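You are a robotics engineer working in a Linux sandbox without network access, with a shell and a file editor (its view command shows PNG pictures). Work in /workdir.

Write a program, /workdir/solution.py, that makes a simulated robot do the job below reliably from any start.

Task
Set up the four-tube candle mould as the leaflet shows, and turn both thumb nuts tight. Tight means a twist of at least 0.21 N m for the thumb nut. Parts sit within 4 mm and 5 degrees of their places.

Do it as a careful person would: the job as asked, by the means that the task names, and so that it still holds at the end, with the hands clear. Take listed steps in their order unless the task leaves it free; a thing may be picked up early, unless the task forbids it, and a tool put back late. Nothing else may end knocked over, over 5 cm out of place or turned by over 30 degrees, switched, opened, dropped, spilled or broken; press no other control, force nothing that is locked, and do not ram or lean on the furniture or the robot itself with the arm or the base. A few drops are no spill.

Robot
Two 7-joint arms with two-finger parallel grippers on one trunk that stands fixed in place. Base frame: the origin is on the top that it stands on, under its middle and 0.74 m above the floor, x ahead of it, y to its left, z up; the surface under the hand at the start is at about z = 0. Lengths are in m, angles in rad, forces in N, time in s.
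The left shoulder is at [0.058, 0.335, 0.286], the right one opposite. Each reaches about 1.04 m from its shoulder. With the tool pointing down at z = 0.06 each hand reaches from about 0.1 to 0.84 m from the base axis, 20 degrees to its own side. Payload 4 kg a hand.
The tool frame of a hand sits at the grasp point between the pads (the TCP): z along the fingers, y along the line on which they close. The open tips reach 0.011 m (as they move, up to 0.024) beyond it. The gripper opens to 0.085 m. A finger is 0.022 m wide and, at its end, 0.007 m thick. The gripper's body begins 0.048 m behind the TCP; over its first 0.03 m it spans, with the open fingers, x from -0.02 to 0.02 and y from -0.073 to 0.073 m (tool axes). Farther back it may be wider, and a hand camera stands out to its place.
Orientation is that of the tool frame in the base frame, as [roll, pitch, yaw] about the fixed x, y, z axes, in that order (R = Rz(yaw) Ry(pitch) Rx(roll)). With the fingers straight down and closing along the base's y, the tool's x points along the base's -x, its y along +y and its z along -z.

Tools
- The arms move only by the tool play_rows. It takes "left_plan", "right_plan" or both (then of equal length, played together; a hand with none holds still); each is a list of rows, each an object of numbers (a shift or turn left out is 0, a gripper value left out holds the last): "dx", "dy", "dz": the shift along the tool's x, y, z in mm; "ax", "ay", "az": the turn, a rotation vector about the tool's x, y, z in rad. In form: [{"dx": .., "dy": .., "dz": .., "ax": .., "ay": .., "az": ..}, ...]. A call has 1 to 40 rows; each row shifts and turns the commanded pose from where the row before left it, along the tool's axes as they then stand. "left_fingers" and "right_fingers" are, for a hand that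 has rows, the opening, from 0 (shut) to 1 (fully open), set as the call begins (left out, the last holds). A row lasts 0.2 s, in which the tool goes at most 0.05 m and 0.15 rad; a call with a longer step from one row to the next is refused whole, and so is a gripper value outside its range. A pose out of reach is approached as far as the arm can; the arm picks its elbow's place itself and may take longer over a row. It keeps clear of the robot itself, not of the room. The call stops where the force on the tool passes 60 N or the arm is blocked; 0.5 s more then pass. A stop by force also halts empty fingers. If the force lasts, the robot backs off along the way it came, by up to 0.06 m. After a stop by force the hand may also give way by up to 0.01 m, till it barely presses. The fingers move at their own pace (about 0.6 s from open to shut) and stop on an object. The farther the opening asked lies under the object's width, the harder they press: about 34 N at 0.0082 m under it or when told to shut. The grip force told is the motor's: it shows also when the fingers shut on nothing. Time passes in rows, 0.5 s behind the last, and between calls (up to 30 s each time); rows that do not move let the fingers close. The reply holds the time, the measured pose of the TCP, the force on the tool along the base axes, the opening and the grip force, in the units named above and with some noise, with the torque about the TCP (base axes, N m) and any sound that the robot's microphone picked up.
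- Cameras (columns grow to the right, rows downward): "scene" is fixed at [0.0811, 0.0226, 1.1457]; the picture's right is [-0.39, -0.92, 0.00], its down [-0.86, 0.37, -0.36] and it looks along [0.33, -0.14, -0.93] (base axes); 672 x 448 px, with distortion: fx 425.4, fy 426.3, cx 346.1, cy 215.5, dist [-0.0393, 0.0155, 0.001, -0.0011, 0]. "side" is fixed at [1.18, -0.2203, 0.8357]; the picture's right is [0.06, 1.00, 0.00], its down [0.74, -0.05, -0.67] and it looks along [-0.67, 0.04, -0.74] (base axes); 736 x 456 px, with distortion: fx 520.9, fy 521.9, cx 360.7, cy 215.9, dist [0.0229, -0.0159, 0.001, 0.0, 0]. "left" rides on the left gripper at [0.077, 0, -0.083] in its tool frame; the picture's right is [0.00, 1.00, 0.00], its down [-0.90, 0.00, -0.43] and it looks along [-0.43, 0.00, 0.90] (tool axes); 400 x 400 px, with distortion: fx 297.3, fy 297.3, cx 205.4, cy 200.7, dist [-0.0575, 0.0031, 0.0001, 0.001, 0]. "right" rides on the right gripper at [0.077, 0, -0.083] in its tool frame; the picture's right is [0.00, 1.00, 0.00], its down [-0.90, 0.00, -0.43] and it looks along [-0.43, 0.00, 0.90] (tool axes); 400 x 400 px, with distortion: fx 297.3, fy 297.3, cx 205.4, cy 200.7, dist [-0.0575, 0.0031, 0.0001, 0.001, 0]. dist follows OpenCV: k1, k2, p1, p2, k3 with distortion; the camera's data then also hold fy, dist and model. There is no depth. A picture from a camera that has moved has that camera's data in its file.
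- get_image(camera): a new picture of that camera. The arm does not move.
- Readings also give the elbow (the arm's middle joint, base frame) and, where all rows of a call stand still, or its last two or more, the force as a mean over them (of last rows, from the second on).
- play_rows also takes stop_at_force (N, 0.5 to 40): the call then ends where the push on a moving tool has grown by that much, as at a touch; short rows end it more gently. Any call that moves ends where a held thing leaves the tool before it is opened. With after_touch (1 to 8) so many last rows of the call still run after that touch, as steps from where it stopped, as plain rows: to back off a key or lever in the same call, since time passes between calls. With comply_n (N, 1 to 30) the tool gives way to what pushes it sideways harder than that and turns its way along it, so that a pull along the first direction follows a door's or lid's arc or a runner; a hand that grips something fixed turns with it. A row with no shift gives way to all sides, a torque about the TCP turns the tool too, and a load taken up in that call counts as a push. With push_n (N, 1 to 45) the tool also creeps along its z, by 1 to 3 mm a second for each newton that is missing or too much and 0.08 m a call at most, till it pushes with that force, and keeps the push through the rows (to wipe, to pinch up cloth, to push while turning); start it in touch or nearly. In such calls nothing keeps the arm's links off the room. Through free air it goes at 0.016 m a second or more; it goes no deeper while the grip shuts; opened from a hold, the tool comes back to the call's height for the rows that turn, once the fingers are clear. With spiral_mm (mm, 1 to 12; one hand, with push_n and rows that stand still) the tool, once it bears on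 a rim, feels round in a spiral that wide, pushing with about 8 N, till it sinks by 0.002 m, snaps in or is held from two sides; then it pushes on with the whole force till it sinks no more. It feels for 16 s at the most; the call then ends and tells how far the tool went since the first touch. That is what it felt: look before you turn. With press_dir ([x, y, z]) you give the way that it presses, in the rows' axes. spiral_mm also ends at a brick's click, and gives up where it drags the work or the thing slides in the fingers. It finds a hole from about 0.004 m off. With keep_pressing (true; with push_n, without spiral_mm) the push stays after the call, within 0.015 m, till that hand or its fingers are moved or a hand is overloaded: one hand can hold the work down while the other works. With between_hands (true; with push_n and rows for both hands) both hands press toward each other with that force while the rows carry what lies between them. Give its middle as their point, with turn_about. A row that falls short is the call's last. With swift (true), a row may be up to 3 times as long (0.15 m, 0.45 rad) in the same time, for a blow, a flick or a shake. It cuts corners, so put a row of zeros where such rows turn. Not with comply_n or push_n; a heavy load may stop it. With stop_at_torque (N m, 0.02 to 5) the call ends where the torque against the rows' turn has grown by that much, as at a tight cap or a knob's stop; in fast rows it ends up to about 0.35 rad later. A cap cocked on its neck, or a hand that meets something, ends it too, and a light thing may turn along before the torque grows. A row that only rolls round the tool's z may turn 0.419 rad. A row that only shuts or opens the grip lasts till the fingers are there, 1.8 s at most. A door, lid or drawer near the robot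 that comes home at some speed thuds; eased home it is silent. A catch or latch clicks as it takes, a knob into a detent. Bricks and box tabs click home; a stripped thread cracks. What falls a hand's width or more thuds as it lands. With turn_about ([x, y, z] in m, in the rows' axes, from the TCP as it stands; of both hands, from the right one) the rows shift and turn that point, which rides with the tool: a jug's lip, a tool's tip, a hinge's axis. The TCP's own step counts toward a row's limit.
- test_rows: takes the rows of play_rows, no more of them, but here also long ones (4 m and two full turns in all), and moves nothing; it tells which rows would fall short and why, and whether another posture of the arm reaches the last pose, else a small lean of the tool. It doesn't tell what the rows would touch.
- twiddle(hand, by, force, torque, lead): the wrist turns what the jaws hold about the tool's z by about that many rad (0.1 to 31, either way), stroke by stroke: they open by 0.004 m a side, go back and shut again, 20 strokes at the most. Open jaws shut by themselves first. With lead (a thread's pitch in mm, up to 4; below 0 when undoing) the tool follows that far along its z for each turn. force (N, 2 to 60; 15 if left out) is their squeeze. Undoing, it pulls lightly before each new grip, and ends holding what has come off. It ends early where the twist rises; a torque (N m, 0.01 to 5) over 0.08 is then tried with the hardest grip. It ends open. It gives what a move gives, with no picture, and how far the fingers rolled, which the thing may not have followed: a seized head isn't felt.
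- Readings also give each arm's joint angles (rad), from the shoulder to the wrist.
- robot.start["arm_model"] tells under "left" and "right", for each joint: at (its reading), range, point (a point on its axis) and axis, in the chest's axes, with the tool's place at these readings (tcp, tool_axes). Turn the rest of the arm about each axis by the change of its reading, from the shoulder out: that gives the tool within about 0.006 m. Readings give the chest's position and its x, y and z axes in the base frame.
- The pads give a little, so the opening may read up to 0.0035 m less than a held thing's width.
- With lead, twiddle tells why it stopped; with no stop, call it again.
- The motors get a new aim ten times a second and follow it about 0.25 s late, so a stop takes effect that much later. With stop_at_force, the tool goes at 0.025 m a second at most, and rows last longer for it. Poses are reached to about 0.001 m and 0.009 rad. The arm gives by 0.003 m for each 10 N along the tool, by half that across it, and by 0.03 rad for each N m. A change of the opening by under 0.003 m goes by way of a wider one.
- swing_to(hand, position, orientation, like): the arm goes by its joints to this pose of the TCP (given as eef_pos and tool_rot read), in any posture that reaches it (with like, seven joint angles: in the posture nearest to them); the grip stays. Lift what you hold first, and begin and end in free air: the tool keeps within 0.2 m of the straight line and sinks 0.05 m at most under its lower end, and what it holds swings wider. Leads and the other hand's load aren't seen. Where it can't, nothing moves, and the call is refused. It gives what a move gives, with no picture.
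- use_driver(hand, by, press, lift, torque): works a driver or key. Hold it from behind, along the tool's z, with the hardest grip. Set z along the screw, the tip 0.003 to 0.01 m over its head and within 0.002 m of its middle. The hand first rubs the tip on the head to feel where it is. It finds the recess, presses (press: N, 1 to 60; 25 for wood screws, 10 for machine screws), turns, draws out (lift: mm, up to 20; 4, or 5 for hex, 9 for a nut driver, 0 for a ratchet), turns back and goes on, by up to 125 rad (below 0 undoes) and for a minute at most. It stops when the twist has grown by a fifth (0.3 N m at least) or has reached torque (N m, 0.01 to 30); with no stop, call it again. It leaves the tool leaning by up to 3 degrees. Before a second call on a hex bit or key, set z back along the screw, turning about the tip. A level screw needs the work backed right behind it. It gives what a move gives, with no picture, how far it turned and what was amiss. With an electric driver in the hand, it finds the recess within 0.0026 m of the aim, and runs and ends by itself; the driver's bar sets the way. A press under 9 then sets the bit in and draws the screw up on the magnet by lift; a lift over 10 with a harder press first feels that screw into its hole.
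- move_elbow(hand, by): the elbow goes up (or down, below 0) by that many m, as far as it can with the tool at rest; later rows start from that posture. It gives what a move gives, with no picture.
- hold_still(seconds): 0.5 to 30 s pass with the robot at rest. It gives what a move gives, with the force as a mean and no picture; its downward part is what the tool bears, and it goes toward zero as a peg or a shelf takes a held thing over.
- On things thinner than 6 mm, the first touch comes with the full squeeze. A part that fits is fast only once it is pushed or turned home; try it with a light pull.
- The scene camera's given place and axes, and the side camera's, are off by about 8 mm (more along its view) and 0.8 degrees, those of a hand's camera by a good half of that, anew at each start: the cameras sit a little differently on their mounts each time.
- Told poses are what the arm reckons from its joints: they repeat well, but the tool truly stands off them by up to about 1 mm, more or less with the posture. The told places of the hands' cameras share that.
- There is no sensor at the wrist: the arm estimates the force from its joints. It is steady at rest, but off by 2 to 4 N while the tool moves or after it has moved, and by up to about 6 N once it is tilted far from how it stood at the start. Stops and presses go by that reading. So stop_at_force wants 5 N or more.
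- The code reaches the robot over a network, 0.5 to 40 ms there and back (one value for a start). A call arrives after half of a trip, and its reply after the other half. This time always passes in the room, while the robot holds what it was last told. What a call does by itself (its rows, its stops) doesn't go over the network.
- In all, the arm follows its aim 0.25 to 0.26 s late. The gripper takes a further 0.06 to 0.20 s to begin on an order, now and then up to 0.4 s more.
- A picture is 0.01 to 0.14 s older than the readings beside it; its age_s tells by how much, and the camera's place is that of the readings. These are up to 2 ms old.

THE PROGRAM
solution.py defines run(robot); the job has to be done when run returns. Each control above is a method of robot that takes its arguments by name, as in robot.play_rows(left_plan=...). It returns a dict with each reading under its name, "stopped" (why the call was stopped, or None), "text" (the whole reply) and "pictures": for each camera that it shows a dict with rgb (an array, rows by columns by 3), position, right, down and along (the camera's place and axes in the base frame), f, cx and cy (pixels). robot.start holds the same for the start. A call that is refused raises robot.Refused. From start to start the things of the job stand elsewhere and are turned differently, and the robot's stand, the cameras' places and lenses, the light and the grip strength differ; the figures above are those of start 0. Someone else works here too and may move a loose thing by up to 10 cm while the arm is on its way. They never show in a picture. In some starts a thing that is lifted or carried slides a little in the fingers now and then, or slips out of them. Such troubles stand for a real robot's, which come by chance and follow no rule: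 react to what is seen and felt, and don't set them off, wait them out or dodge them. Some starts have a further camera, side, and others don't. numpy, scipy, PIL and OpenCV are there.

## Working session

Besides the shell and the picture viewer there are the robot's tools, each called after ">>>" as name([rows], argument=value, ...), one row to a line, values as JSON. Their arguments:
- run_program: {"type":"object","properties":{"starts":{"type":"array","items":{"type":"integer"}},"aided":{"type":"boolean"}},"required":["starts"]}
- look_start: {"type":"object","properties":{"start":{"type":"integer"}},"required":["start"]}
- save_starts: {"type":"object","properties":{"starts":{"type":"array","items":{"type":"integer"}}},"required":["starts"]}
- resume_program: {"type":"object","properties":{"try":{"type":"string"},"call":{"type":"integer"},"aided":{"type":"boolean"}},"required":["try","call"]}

Start 0 reads:
clock: 0.0
left_eef_pos: [0.5019, 0.2083, 0.2898]
left_tool_rot: [-3.14, 0.0, -3.141]
left_ft_force: [0.0, 0.0, 0.0]
left_moment: [0.0, 0.0, 0.0]
left_finger_gap: 0.0851
left_grasp_force: 0.0
left_joint angles: [-0.305, 0.538, -0.949, 1.426, 0.436, 1.4, 2.492]
left_elbow: [0.2588, 0.4009, 0.65]
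right_eef_pos: [0.4047, -0.655, 0.3276]
right_tool_rot: [-3.141, 0.0, 3.141]
right_ft_force: [0.0, 0.0, 0.0]
right_moment: [0.0, 0.0, 0.0]
right_finger_gap: 0.0851
right_grasp_force: 0.2
right_joint angles: [-0.595, 0.394, 0.257, 1.304, -0.098, 1.456, -2.299]
right_elbow: [0.192, -0.426, 0.6741]
chest position: [0.0, -0.0001, 0.2858]
chest axes: [[1.0, 0.0, 0.0], [0.0, 1.0, 0.0], [0.0, 0.0, 1.0]]
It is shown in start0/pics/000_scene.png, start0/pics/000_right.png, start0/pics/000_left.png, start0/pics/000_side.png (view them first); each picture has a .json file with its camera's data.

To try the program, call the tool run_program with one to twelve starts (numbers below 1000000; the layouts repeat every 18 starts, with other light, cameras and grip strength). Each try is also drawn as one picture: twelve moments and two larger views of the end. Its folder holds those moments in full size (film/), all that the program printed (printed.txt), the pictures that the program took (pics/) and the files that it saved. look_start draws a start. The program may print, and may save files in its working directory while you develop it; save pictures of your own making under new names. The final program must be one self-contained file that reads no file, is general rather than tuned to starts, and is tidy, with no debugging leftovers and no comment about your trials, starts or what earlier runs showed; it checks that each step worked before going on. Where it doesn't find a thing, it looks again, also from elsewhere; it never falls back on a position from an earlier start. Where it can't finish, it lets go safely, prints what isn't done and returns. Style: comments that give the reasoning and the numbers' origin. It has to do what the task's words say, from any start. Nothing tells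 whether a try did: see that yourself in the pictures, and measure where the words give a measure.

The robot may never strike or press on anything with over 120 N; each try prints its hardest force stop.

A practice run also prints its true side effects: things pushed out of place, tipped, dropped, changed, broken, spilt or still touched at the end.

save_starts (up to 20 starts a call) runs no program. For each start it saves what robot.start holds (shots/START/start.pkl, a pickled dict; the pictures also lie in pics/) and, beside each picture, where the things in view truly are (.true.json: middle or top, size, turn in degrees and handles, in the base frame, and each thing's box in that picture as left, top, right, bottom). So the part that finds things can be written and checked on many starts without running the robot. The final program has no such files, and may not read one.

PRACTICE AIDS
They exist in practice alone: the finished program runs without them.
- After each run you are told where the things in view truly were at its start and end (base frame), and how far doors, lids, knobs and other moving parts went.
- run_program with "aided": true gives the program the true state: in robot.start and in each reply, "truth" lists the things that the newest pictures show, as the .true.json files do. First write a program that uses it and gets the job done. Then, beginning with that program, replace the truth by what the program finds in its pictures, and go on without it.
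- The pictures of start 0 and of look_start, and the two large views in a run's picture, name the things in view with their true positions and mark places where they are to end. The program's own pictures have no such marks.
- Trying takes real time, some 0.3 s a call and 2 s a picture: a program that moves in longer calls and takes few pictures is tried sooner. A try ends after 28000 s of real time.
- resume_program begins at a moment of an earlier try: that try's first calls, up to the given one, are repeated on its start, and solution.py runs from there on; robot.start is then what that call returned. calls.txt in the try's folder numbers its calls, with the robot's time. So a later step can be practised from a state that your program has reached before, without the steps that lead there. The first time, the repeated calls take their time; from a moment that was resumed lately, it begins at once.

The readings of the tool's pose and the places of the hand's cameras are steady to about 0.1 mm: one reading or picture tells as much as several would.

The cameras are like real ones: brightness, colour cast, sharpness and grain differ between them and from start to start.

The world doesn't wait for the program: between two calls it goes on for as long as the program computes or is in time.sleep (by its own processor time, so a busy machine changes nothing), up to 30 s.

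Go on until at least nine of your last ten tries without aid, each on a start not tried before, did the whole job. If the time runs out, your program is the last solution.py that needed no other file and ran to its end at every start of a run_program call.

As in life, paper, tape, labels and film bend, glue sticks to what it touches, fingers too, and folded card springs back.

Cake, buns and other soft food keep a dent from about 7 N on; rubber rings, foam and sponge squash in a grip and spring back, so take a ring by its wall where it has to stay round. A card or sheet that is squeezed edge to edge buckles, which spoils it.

```bash
cd /workdir; ls -laR . | head -60; cat start0/pics/*.json; nproc; free -g
```

```text
.:
total 16
drwxr-xr-x  4 agent agent 4096 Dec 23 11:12 .
drwxr-xr-x 22 root  root  4096 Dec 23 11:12 ..
drwxr-xr-x  2 agent agent 4096 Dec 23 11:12 pics
drwxr-xr-x  3 agent agent 4096 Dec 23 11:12 start0

./pics:
total 8
drwxr-xr-x 2 agent agent 4096 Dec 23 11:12 .
drwxr-xr-x 4 agent agent 4096 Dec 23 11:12 ..

./start0:
total 12
drwxr-xr-x 3 agent agent 4096 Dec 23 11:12 .
drwxr-xr-x 4 agent agent 4096 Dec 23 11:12 ..
drwxr-xr-x 2 agent agent 4096 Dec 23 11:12 pics

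./start0/pics:
total 1376
drwxr-xr-x 2 agent agent   4096 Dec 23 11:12 .
drwxr-xr-x 3 agent agent   4096 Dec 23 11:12 ..
-rw-r--r-- 1 agent agent    270 Jan  1  1970 000_left.json
-rw-r--r-- 1 agent agent 244612 Jan  1  1970 000_left.png
-rw-r--r-- 1 agent agent    271 Jan  1  1970 000_right.json
-rw-r--r-- 1 agent agent 176387 Jan  1  1970 000_right.png
-rw-r--r-- 1 agent agent    277 Jan  1  1970 000_scene.json
-rw-r--r-- 1 agent agent 414740 Jan  1  1970 000_scene.png
-rw-r--r-- 1 agent agent    268 Jan  1  1970 000_side.json
-rw-r--r-- 1 agent agent 537131 Jan  1  1970 000_side.png
{"position": [0.4259, 0.2084, 0.3724], "right": [0.0, 1.0, -0.0005], "down": [0.9026, 0.0002, 0.4305], "along": [0.4305, -0.0005, -0.9026], "f": 297.3, "cx": 205.4, "cy": 200.7, "fy": 297.3, "dist": [-0.0575, 0.0031, 0.0001, 0.001, 0], "model": "radial", "age_s": 0.023}{"position": [0.3275, -0.6548, 0.4101], "right": [0.0006, 1.0, 0.0003], "down": [0.9028, -0.0007, 0.4302], "along": [0.4302, -0.0, -0.9027], "f": 297.3, "cx": 205.4, "cy": 200.7, "fy": 297.3, "dist": [-0.0575, 0.0031, 0.0001, 0.001, 0], "model": "radial", "age_s": 0.021}{"position": [0.0811, 0.0226, 1.1457], "right": [-0.3927, -0.9197, 0.0], "down": [-0.8586, 0.3666, -0.3585], "along": [0.3297, -0.1408, -0.9335], "f": 425.4, "cx": 346.1, "cy": 215.5, "fy": 426.3, "dist": [-0.0393, 0.0155, 0.001, -0.0011, 0], "model": "radial", "age_s": 0.089}{"position": [1.18, -0.2203, 0.8357], "right": [0.063, 0.998, 0.0], "down": [0.7389, -0.0467, -0.6722], "along": [-0.6709, 0.0424, -0.7404], "f": 520.9, "cx": 360.7, "cy": 215.9, "fy": 521.9, "dist": [0.0229, -0.0159, 0.001, 0.0, 0], "model": "radial", "age_s": 0.056}2
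               total        used        free      shared  buff/cache   available
Mem:               3           0           3           0           0           3
Swap:              0           0           0
```

View /workdir/start0/pics/000_scene.png

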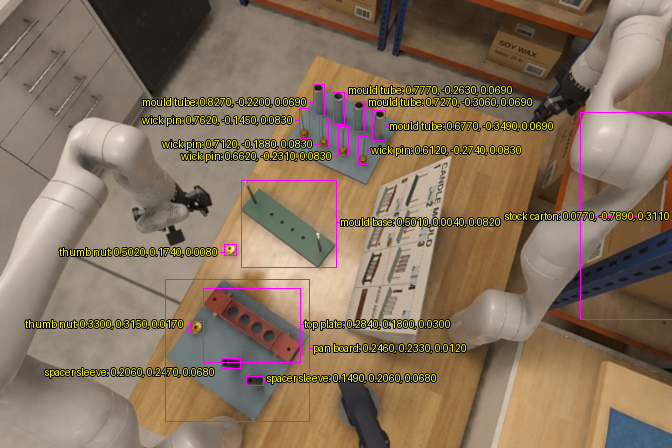

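View /workdir/start0/pics/000_side.png

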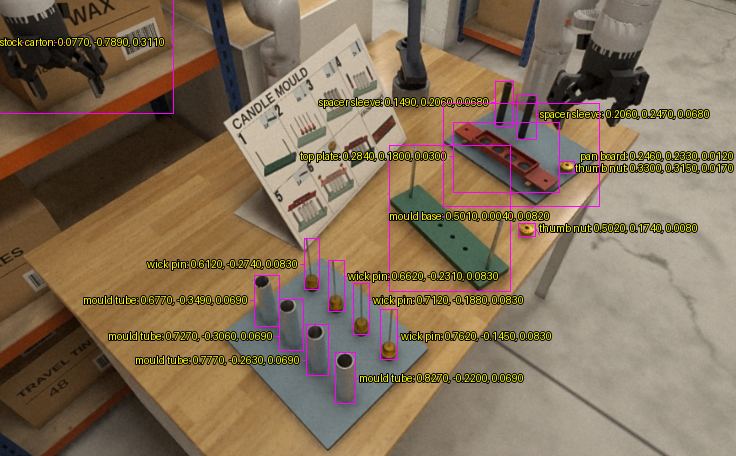

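View /workdir/start0/pics/000_left.png

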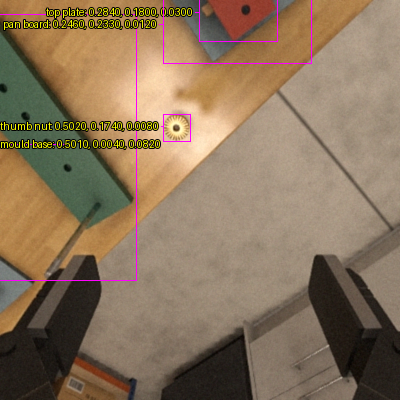

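View /workdir/start0/pics/000_right.png

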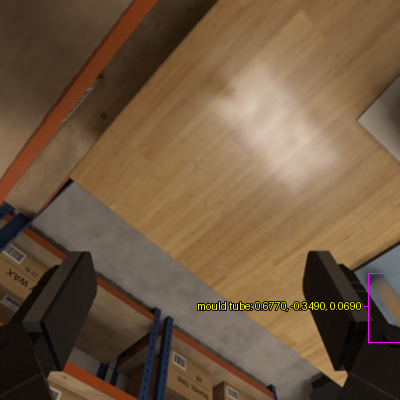

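>>> save_starts(starts=[0,1,2,3,4,5,6,7,8,9,10,11,12,13,14,15,16,17])

```text
shots/0: start.pkl, pics/000_scene.true.json, pics/000_right.true.json, pics/000_left.true.json, pics/000_side.true.json
shots/1: start.pkl, pics/000_scene.true.json, pics/000_right.true.json, pics/000_left.true.json, pics/000_side.true.json
shots/2: start.pkl, pics/000_scene.true.json, pics/000_right.true.json, pics/000_left.true.json, pics/000_side.true.json
shots/3: start.pkl, pics/000_scene.true.json, pics/000_right.true.json, pics/000_left.true.json, pics/000_side.true.json
shots/4: start.pkl, pics/000_scene.true.json, pics/000_right.true.json, pics/000_left.true.json, pics/000_side.true.json
shots/5: start.pkl, pics/000_scene.true.json, pics/000_right.true.json, pics/000_left.true.json, pics/000_side.true.json
shots/6: start.pkl, pics/000_scene.true.json, pics/000_right.true.json, pics/000_left.true.json, pics/000_side.true.json
shots/7: start.pkl, pics/000_scene.true.json, pics/000_right.true.json, pics/000_left.true.json, pics/000_side.true.json
shots/8: start.pkl, pics/000_scene.true.json, pics/000_right.true.json, pics/000_left.true.json, pics/000_side.true.json
shots/9: start.pkl, pics/000_scene.true.json, pics/000_right.true.json, pics/000_left.true.json, pics/000_side.true.json
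shots/10: start.pkl, pics/000_scene.true.json, pics/000_right.true.json, pics/000_left.true.json, pics/000_side.true.json
shots/11: start.pkl, pics/000_scene.true.json, pics/000_right.true.json, pics/000_left.true.json, pics/000_side.true.json
shots/12: start.pkl, pics/000_scene.true.json, pics/000_right.true.json, pics/000_left.true.json, pics/000_side.true.json
shots/13: start.pkl, pics/000_scene.true.json, pics/000_right.true.json, pics/000_left.true.json, pics/000_side.true.json
shots/14: start.pkl, pics/000_scene.true.json, pics/000_right.true.json, pics/000_left.true.json, pics/000_side.true.json
shots/15: start.pkl, pics/000_scene.true.json, pics/000_right.true.json, pics/000_left.true.json, pics/000_side.true.json
shots/16: start.pkl, pics/000_scene.true.json, pics/000_right.true.json, pics/000_left.true.json, pics/000_side.true.json
shots/17: start.pkl, pics/000_scene.true.json, pics/000_right.true.json, pics/000_left.true.json, pics/000_side.true.json
```

```bash
cd /workdir; ls shots/0 shots/0/pics; cat shots/0/pics/000_scene.true.json; echo; python3 -c "
import pickle
d=pickle.load(open('shots/0/start.pkl','rb'))
for k,v in d.items():
    if k=='pictures':
        for c,p in v.items(): print(c,{a:(b if a!='rgb' else b.shape) for a,b in p.items()})
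    else: print(k,repr(v))
"; python3 -c "import cv2,scipy,numpy,sys;print(cv2.__version__,scipy.__version__,numpy.__version__,sys.version)"; pip list 2>/dev/null
```

```text
shots/0:
pics
start.pkl

shots/0/pics:
000_left.json
000_left.png
000_left.true.json
000_right.json
000_right.png
000_right.true.json
000_scene.json
000_scene.png
000_scene.true.json
000_side.json
000_side.png
000_side.true.json
{"time_s": 0.0, "things": [{"name": "mould base", "centre": [0.501, 0.004, 0.082], "size": [0.28, 0.08, 0.164], "yaw": 31.0, "tilt": 0, "foot_top_z": [0.0, 0.164], "box": [241, 180, 336, 267]}, {"name": "wick pin", "centre": [0.762, -0.145, 0.083], "size": [0.029, 0.029, 0.144], "yaw": 131.0, "tilt": 0, "foot_top_z": [0.011, 0.155], "box": [299, 108, 309, 138]}, {"name": "mould tube", "centre": [0.827, -0.22, 0.069], "size": [0.027, 0.027, 0.12], "yaw": 131.0, "tilt": 0, "foot_top_z": [0.009, 0.129], "box": [313, 84, 324, 115]}, {"name": "wick pin", "centre": [0.712, -0.188, 0.083], "size": [0.029, 0.029, 0.144], "yaw": 131.0, "tilt": 0, "foot_top_z": [0.011, 0.155], "box": [319, 117, 328, 147]}, {"name": "mould tube", "centre": [0.777, -0.263, 0.069], "size": [0.027, 0.027, 0.12], "yaw": 131.0, "tilt": 0, "foot_top_z": [0.009, 0.129], "box": [333, 92, 344, 124]}, {"name": "wick pin", "centre": [0.662, -0.231, 0.083], "size": [0.029, 0.029, 0.144], "yaw": 131.0, "tilt": 0, "foot_top_z": [0.011, 0.155], "box": [338, 126, 348, 155]}, {"name": "mould tube", "centre": [0.727, -0.306, 0.069], "size": [0.027, 0.027, 0.12], "yaw": 131.0, "tilt": 0, "foot_top_z": [0.009, 0.129], "box": [353, 101, 364, 131]}, {"name": "wick pin", "centre": [0.612, -0.274, 0.083], "size": [0.029, 0.029, 0.144], "yaw": 131.0, "tilt": 0, "foot_top_z": [0.011, 0.155], "box": [358, 136, 367, 164]}, {"name":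 "mould tube", "centre": [0.677, -0.349, 0.069], "size": [0.027, 0.027, 0.12], "yaw": 131.0, "tilt": 0, "foot_top_z": [0.009, 0.129], "box": [372, 110, 385, 140]}, {"name": "top plate", "centre": [0.284, 0.18, 0.03], "size": [0.27, 0.052, 0.018], "yaw": -144.0, "tilt": 0, "foot_top_z": [0.021, 0.039], "box": [203, 288, 300, 362]}, {"name": "spacer sleeve", "centre": [0.206, 0.247, 0.068], "size": [0.019, 0.019, 0.117], "yaw": 126.0, "tilt": 0, "foot_top_z": [0.009, 0.126], "box": [221, 358, 240, 368]}, {"name": "spacer sleeve", "centre": [0.149, 0.206, 0.068], "size": [0.019, 0.019, 0.117], "yaw": 126.0, "tilt": 0, "foot_top_z": [0.009, 0.126], "box": [246, 376, 263, 385]}, {"name": "thumb nut", "centre": [0.33, 0.315, 0.017], "size": [0.03, 0.03, 0.015], "yaw": 170.0, "tilt": 0, "foot_top_z": [0.009, 0.024], "box": [190, 321, 203, 333]}, {"name": "thumb nut", "centre": [0.502, 0.174, 0.008], "size": [0.03, 0.03, 0.015], "yaw": 146.0, "tilt": 0, "foot_top_z": [0.0, 0.015], "box": [224, 244, 236, 255]}, {"name": "stock carton", "centre": [0.077, -0.789, 0.311], "size": [0.32, 0.3, 0.207], "yaw": 136.0, "tilt": 0, "foot_top_z": [0.208, 0.415], "box": [580, 112, 695, 319]}, {"name": "pan board", "centre": [0.246, 0.233, 0.012], "size": [0.24, 0.28, 0.023], "yaw": 126.0, "tilt": 0, "foot_top_z": [0.0, 0.023], "box": [165, 279, 309, 421]}]}
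stopped None
text 'clock: 0.0\nleft_eef_pos: [0.5019, 0.2083, 0.2898]\nleft_tool_rot: [-3.14, 0.0, -3.141]\nleft_ft_force: [0.0, 0.0, 0.0]\nleft_moment: [0.0, 0.0, 0.0]\nleft_finger_gap: 0.0851\nleft_grasp_force: 0.0\nleft_joint angles: [-0.305, 0.538, -0.949, 1.426, 0.436, 1.4, 2.492]\nleft_elbow: [0.2588, 0.4009, 0.65]\nright_eef_pos: [0.4047, -0.655, 0.3276]\nright_tool_rot: [-3.141, 0.0, 3.141]\nright_ft_force: [0.0, 0.0, 0.0]\nright_moment: [0.0, 0.0, 0.0]\nright_finger_gap: 0.0851\nright_grasp_force: 0.2\nright_joint angles: [-0.595, 0.394, 0.257, 1.304, -0.098, 1.456, -2.299]\nright_elbow: [0.192, -0.426, 0.6741]\nchest position: [0.0, -0.0001, 0.2858]\nchest axes: [[1.0, 0.0, 0.0], [0.0, 1.0, 0.0], [0.0, 0.0, 1.0]]'
clock 0.0
left_eef_pos [0.5019, 0.2083, 0.2898]
left_tool_rot [-3.14, 0.0, -3.141]
left_ft_force [0.0, 0.0, 0.0]
left_moment [0.0, 0.0, 0.0]
left_finger_gap 0.0851
left_grasp_force 0.0
left_joint angles [-0.305, 0.538, -0.949, 1.426, 0.436, 1.4, 2.492]
left_elbow [0.2588, 0.4009, 0.65]
right_eef_pos [0.4047, -0.655, 0.3276]
right_tool_rot [-3.141, 0.0, 3.141]
right_ft_force [0.0, 0.0, 0.0]
right_moment [0.0, 0.0, 0.0]
right_finger_gap 0.0851
right_grasp_force 0.2
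right_joint angles [-0.595, 0.394, 0.257, 1.304, -0.098, 1.456, -2.299]
right_elbow [0.192, -0.426, 0.6741]
chest position [0.0, -0.0001, 0.2858]
chest axes [[1.0, 0.0, 0.0], [0.0, 1.0, 0.0], [0.0, 0.0, 1.0]]
scene {'position': array([0.0811, 0.0226, 1.1457]), 'right': array([-0.3927, -0.9197,  0.    ]), 'down': array([-0.8586,  0.3666, -0.3585]), 'along': array([ 0.3297, -0.1408, -0.9335]), 'f': 425.4, 'cx': 346.1, 'cy': 215.5, 'fy': 426.3, 'dist': array([-0.0393,  0.0155,  0.001 , -0.0011,  0.    ]), 'model': 'radial', 'age_s': 0.089, 'rgb': (448, 672, 3)}
right {'position': array([ 0.3275, -0.6548,  0.4101]), 'right': array([6.e-04, 1.e+00, 3.e-04]), 'down': array([ 9.028e-01, -7.000e-04,  4.302e-01]), 'along': array([ 0.4302, -0.    , -0.9027]), 'f': 297.3, 'cx': 205.4, 'cy': 200.7, 'fy': 297.3, 'dist': array([-0.0575,  0.0031,  0.0001,  0.001 ,  0.    ]), 'model': 'radial', 'age_s': 0.021, 'rgb': (400, 400, 3)}
left {'position': array([0.4259, 0.2084, 0.3724]), 'right': array([ 0.e+00,  1.e+00, -5.e-04]), 'down': array([9.026e-01, 2.000e-04, 4.305e-01]), 'along': array([ 4.305e-01, -5.000e-04, -9.026e-01]), 'f': 297.3, 'cx': 205.4, 'cy': 200.7, 'fy': 297.3, 'dist': array([-0.0575,  0.0031,  0.0001,  0.001 ,  0.    ]), 'model': 'radial', 'age_s': 0.023, 'rgb': (400, 400, 3)}
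side {'position': array([ 1.18  , -0.2203,  0.8357]), 'right': array([0.063, 0.998, 0.   ]), 'down': array([ 0.7389, -0.0467, -0.6722]), 'along': array([-0.6709,  0.0424, -0.7404]), 'f': 520.9, 'cx': 360.7, 'cy': 215.9, 'fy': 521.9, 'dist': array([ 0.0229, -0.0159,  0.001 ,  0.    ,  0.    ]), 'model': 'radial', 'age_s': 0.056, 'rgb': (456, 736, 3)}
arm_model {'left': {'at': [-0.30613, 0.53704, -0.95016, 1.42541, 0.43563, 1.39888, 2.49163], 'range': [[-3.05433, 3.05433], [-2.19911, 2.19911], [-3.05433, 3.05433], [0.03491, 2.53073], [-3.05433, 3.05433], [-2.04204, 2.04204], [-3.05433, 3.05433]], 'point': [[0.06, 0.33, -0.1283], [0.0584, 0.3351, 0.0], [0.1591, 0.3736, 0.1808], [0.2586, 0.4012, 0.3642], [0.419, 0.2721, 0.3315], [0.502, 0.2088, 0.3135], [0.502, 0.2085, 0.146]], 'axis': [[0.0, 0.0, -1.0], [-0.3014, 0.9535, 0.0], [0.4878, 0.1542, 0.8592], [0.4912, 0.7652, -0.4162], [0.7847, -0.5961, -0.1699], [0.6049, 0.7963, -0.0004], [0.0007, -0.001, -1.0]], 'slides': [False, False, False, False, False, False, False], 'tcp': [0.5021, 0.2083, 0.004], 'tool_axes': [[-1.0, -0.0003, -0.0007], [-0.0003, 1.0, -0.001], [0.0007, -0.001, -1.0]]}, 'right': {'at': [-0.59516, 0.39392, 0.25639, 1.30376, -0.09809, 1.4556, -2.29808], 'range': [[-3.05433, 3.05433], [-2.19911, 2.19911], [-3.05433, 3.05433], [0.03491, 2.53073], [-3.05433, 3.05433], [-2.04204, 2.04204], [-3.05433, 3.05433]], 'point': [[0.06, -0.33, -0.1283], [0.057, -0.3345, 0.0], [0.1203, -0.385, 0.1943], [0.1918, -0.426, 0.388], [0.3341, -0.5764, 0.3635], [0.4042, -0.655, 0.3514], [0.4044, -0.6549, 0.1839]], 'axis': [[0.0, 0.0, 1.0], [0.5607, 0.828, 0.0], [-0.3178, 0.2152, -0.9234], [0.7362, 0.6698, -0.0973], [-0.6602, 0.7423, 0.1145], [0.7472, 0.6646, 0.0], [-0.0003, 0.0004, 1.0]], 'slides': [False, False, False, False, False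, False, False], 'tcp': [0.4044, -0.655, 0.0419], 'tool_axes': [[-1.0, 0.0004, -0.0003], [0.0004, 1.0, -0.0004], [0.0003, -0.0004, -1.0]]}}
4.12.0 1.16.1 2.3.5 3.13.15 (main, Aug  5 2026, 12:25:43) [GCC 15.3.0]
```

```bash
cd /workdir; mkdir -p dev; cat > dev/mont.py <<'E'
import pickle,cv2,numpy as np,json
ims=[]
for s in range(18):
    d=pickle.load(open(f'shots/{s}/start.pkl','rb'))
    print(s,{c:(p['rgb'].shape[:2],round(p['f']),np.round(p['position'],2).tolist()) for c,p in d['pictures'].items()}, d['left_eef_pos'],d['right_eef_pos'],d['chest position'])
    im=d['pictures']['scene']['rgb'][...,::-1].copy()
    im=cv2.resize(im,(672,448))
    cv2.putText(im,str(s),(10,30),0,1,(0,255,255),2)
    ims.append(im)
for k in range(3):
    a=ims[6*k:6*k+6]
    cv2.imwrite(f'dev/m{k}.png',np.vstack([np.hstack(a[i:i+2]) for i in (0,2,4)]))
d=pickle.load(open(f'shots/0/start.pkl','rb'))
im=d['pictures']['side']['rgb'][...,::-1]
cv2.imwrite('dev/leaf.png',cv2.resize(im[10:260,210:430],None,fx=5,fy=5,interpolation=cv2.INTER_CUBIC))
E
python3 dev/mont.py
```

```text
0 {'scene': ((448, 672), 425, [0.08, 0.02, 1.15]), 'right': ((400, 400), 297, [0.33, -0.65, 0.41]), 'left': ((400, 400), 297, [0.43, 0.21, 0.37]), 'side': ((456, 736), 521, [1.18, -0.22, 0.84])} [0.5019, 0.2083, 0.2898] [0.4047, -0.655, 0.3276] [0.0, -0.0001, 0.2858]
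1 {'scene': ((448, 672), 561, [0.66, 0.25, 1.06]), 'right': ((400, 400), 297, [0.39, -0.27, 0.41]), 'left': ((400, 400), 297, [0.36, 0.15, 0.38]), 'side': ((456, 736), 632, [1.25, -0.2, 1.17])} [0.4366, 0.1461, 0.2997] [0.4707, -0.2722, 0.3226] [-0.0001, -0.0002, 0.2858]
2 {'scene': ((448, 672), 471, [0.84, 0.1, 1.01]), 'right': ((400, 400), 297, [0.39, -0.28, 0.38]), 'left': ((400, 400), 297, [0.37, 0.11, 0.4]), 'side': ((456, 736), 539, [1.2, -0.37, 0.61])} [0.4478, 0.1067, 0.3132] [0.4658, -0.2794, 0.3014] [-0.0, -0.0, 0.2857]
3 {'scene': ((448, 672), 491, [0.73, 0.06, 1.05]), 'right': ((400, 400), 297, [0.43, -0.2, 0.34]), 'left': ((400, 400), 297, [0.41, 0.23, 0.41]), 'side': ((456, 736), 632, [0.98, -0.5, 1.2])} [0.4918, 0.2303, 0.3267] [0.5053, -0.1998, 0.2561] [-0.0, -0.0, 0.2857]
4 {'scene': ((448, 672), 595, [0.48, -0.21, 1.22]), 'right': ((400, 400), 297, [0.32, -0.66, 0.42]), 'left': ((400, 400), 297, [0.36, 0.14, 0.39]), 'side': ((456, 736), 632, [1.61, -0.02, 0.86])} [0.4366, 0.1442, 0.3108] [0.3988, -0.6607, 0.3345] [0.0002, -0.0002, 0.2858]
5 {'scene': ((448, 672), 430, [0.43, -0.03, 1.06]), 'right': ((400, 400), 297, [0.4, -0.25, 0.37]), 'left': ((400, 400), 297, [0.33, 0.22, 0.4]), 'side': ((456, 736), 590, [1.04, 0.09, 0.87])} [0.4028, 0.222, 0.3205] [0.4814, -0.252, 0.2879] [-0.0002, -0.0001, 0.2859]
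6 {'scene': ((448, 672), 527, [0.13, -0.09, 1.18]), 'right': ((400, 400), 297, [0.31, -0.67, 0.42]), 'left': ((400, 400), 297, [0.35, 0.16, 0.39]), 'side': ((456, 736), 606, [1.4, 0.02, 0.34])} [0.4313, 0.1613, 0.3061] [0.3887, -0.6707, 0.3418] [-0.0003, 0.0001, 0.2858]
7 {'scene': ((448, 672), 474, [0.23, -0.02, 1.22]), 'right': ((400, 400), 297, [0.31, -0.67, 0.38]), 'left': ((400, 400), 297, [0.36, 0.14, 0.42]), 'side': ((456, 736), 517, [1.21, -0.13, 0.81])} [0.4363, 0.1443, 0.3423] [0.3856, -0.6728, 0.2927] [-0.0001, -0.0, 0.2857]
8 {'scene': ((448, 672), 408, [0.42, -0.02, 1.12]), 'right': ((400, 400), 297, [0.34, -0.2, 0.42]), 'left': ((400, 400), 297, [0.35, 0.16, 0.37]), 'side': ((456, 736), 610, [1.16, -0.34, 0.72])} [0.4319, 0.1589, 0.2846] [0.4145, -0.1998, 0.3325] [0.0001, 0.0001, 0.286]
9 {'scene': ((448, 672), 346, [0.43, 0.04, 1.06]), 'right': ((400, 400), 297, [0.47, -0.39, 0.35]), 'left': ((400, 400), 297, [0.36, 0.16, 0.33]), 'side': ((456, 736), 632, [1.55, -0.23, 0.81])} [0.4313, 0.1585, 0.2478] [0.5479, -0.3882, 0.2642] [0.0001, -0.0001, 0.2859]
10 {'scene': ((448, 672), 595, [0.71, 0.3, 1.39]), 'right': ((400, 400), 297, [0.35, -0.16, 0.43]), 'left': ((400, 400), 297, [0.35, 0.16, 0.38]), 'side': ((456, 736), 484, [1.0, -0.11, 0.91])} [0.4321, 0.1581, 0.2934] [0.431, -0.1604, 0.3473] [-0.0, -0.0, 0.2858]
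11 {'scene': ((448, 672), 421, [0.23, 0.06, 1.22]), 'right': ((400, 400), 297, [0.33, -0.65, 0.37]), 'left': ((400, 400), 297, [0.4, 0.26, 0.38]), 'side': ((456, 736), 632, [1.58, -0.26, 0.87])} [0.4752, 0.2635, 0.2965] [0.4075, -0.6519, 0.29] [-0.0, 0.0001, 0.2858]
12 {'scene': ((448, 672), 410, [0.61, -0.18, 1.06]), 'right': ((400, 400), 297, [0.43, -0.3, 0.36]), 'left': ((400, 400), 297, [0.35, 0.17, 0.43]), 'side': ((456, 736), 581, [1.19, -0.28, 0.7])} [0.4261, 0.1722, 0.3485] [0.5102, -0.2951, 0.2803] [-0.0001, 0.0001, 0.2859]
13 {'scene': ((448, 672), 478, [0.45, -0.06, 1.11]), 'right': ((400, 400), 297, [0.38, -0.29, 0.34]), 'left': ((400, 400), 297, [0.36, 0.14, 0.34]), 'side': ((456, 736), 545, [1.13, -0.23, 0.8])} [0.4372, 0.1416, 0.2609] [0.4613, -0.2873, 0.2558] [0.0001, -0.0, 0.2858]
14 {'scene': ((448, 672), 572, [0.71, 0.22, 1.03]), 'right': ((400, 400), 297, [0.41, -0.24, 0.36]), 'left': ((400, 400), 297, [0.37, 0.13, 0.39]), 'side': ((456, 736), 440, [0.33, 0.66, 0.8])} [0.4421, 0.1276, 0.312] [0.4876, -0.24, 0.2807] [0.0001, 0.0001, 0.2859]
15 {'scene': ((448, 672), 595, [0.12, -0.2, 1.2]), 'right': ((400, 400), 297, [0.31, -0.67, 0.45]), 'left': ((400, 400), 297, [0.36, 0.14, 0.36]), 'side': ((456, 736), 513, [1.17, -0.27, 0.85])} [0.4385, 0.1383, 0.2786] [0.3872, -0.6716, 0.3633] [0.0003, -0.0, 0.2857]
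16 {'scene': ((448, 672), 426, [0.3, -0.19, 1.22]), 'right': ((400, 400), 297, [0.32, -0.66, 0.42]), 'left': ((400, 400), 297, [0.35, 0.17, 0.38]), 'side': ((456, 736), 632, [1.46, -0.23, 1.06])} [0.4268, 0.1705, 0.3012] [0.4001, -0.6598, 0.334] [-0.0, 0.0001, 0.2858]
17 {'scene': ((448, 672), 595, [0.69, 0.18, 1.14]), 'right': ((400, 400), 297, [0.33, -0.65, 0.41]), 'left': ((400, 400), 297, [0.42, 0.21, 0.38]), 'side': ((456, 736), 532, [1.23, -0.33, 0.73])} [0.5017, 0.2091, 0.2942] [0.4083, -0.6506, 0.3313] [0.0002, 0.0, 0.2859]
```

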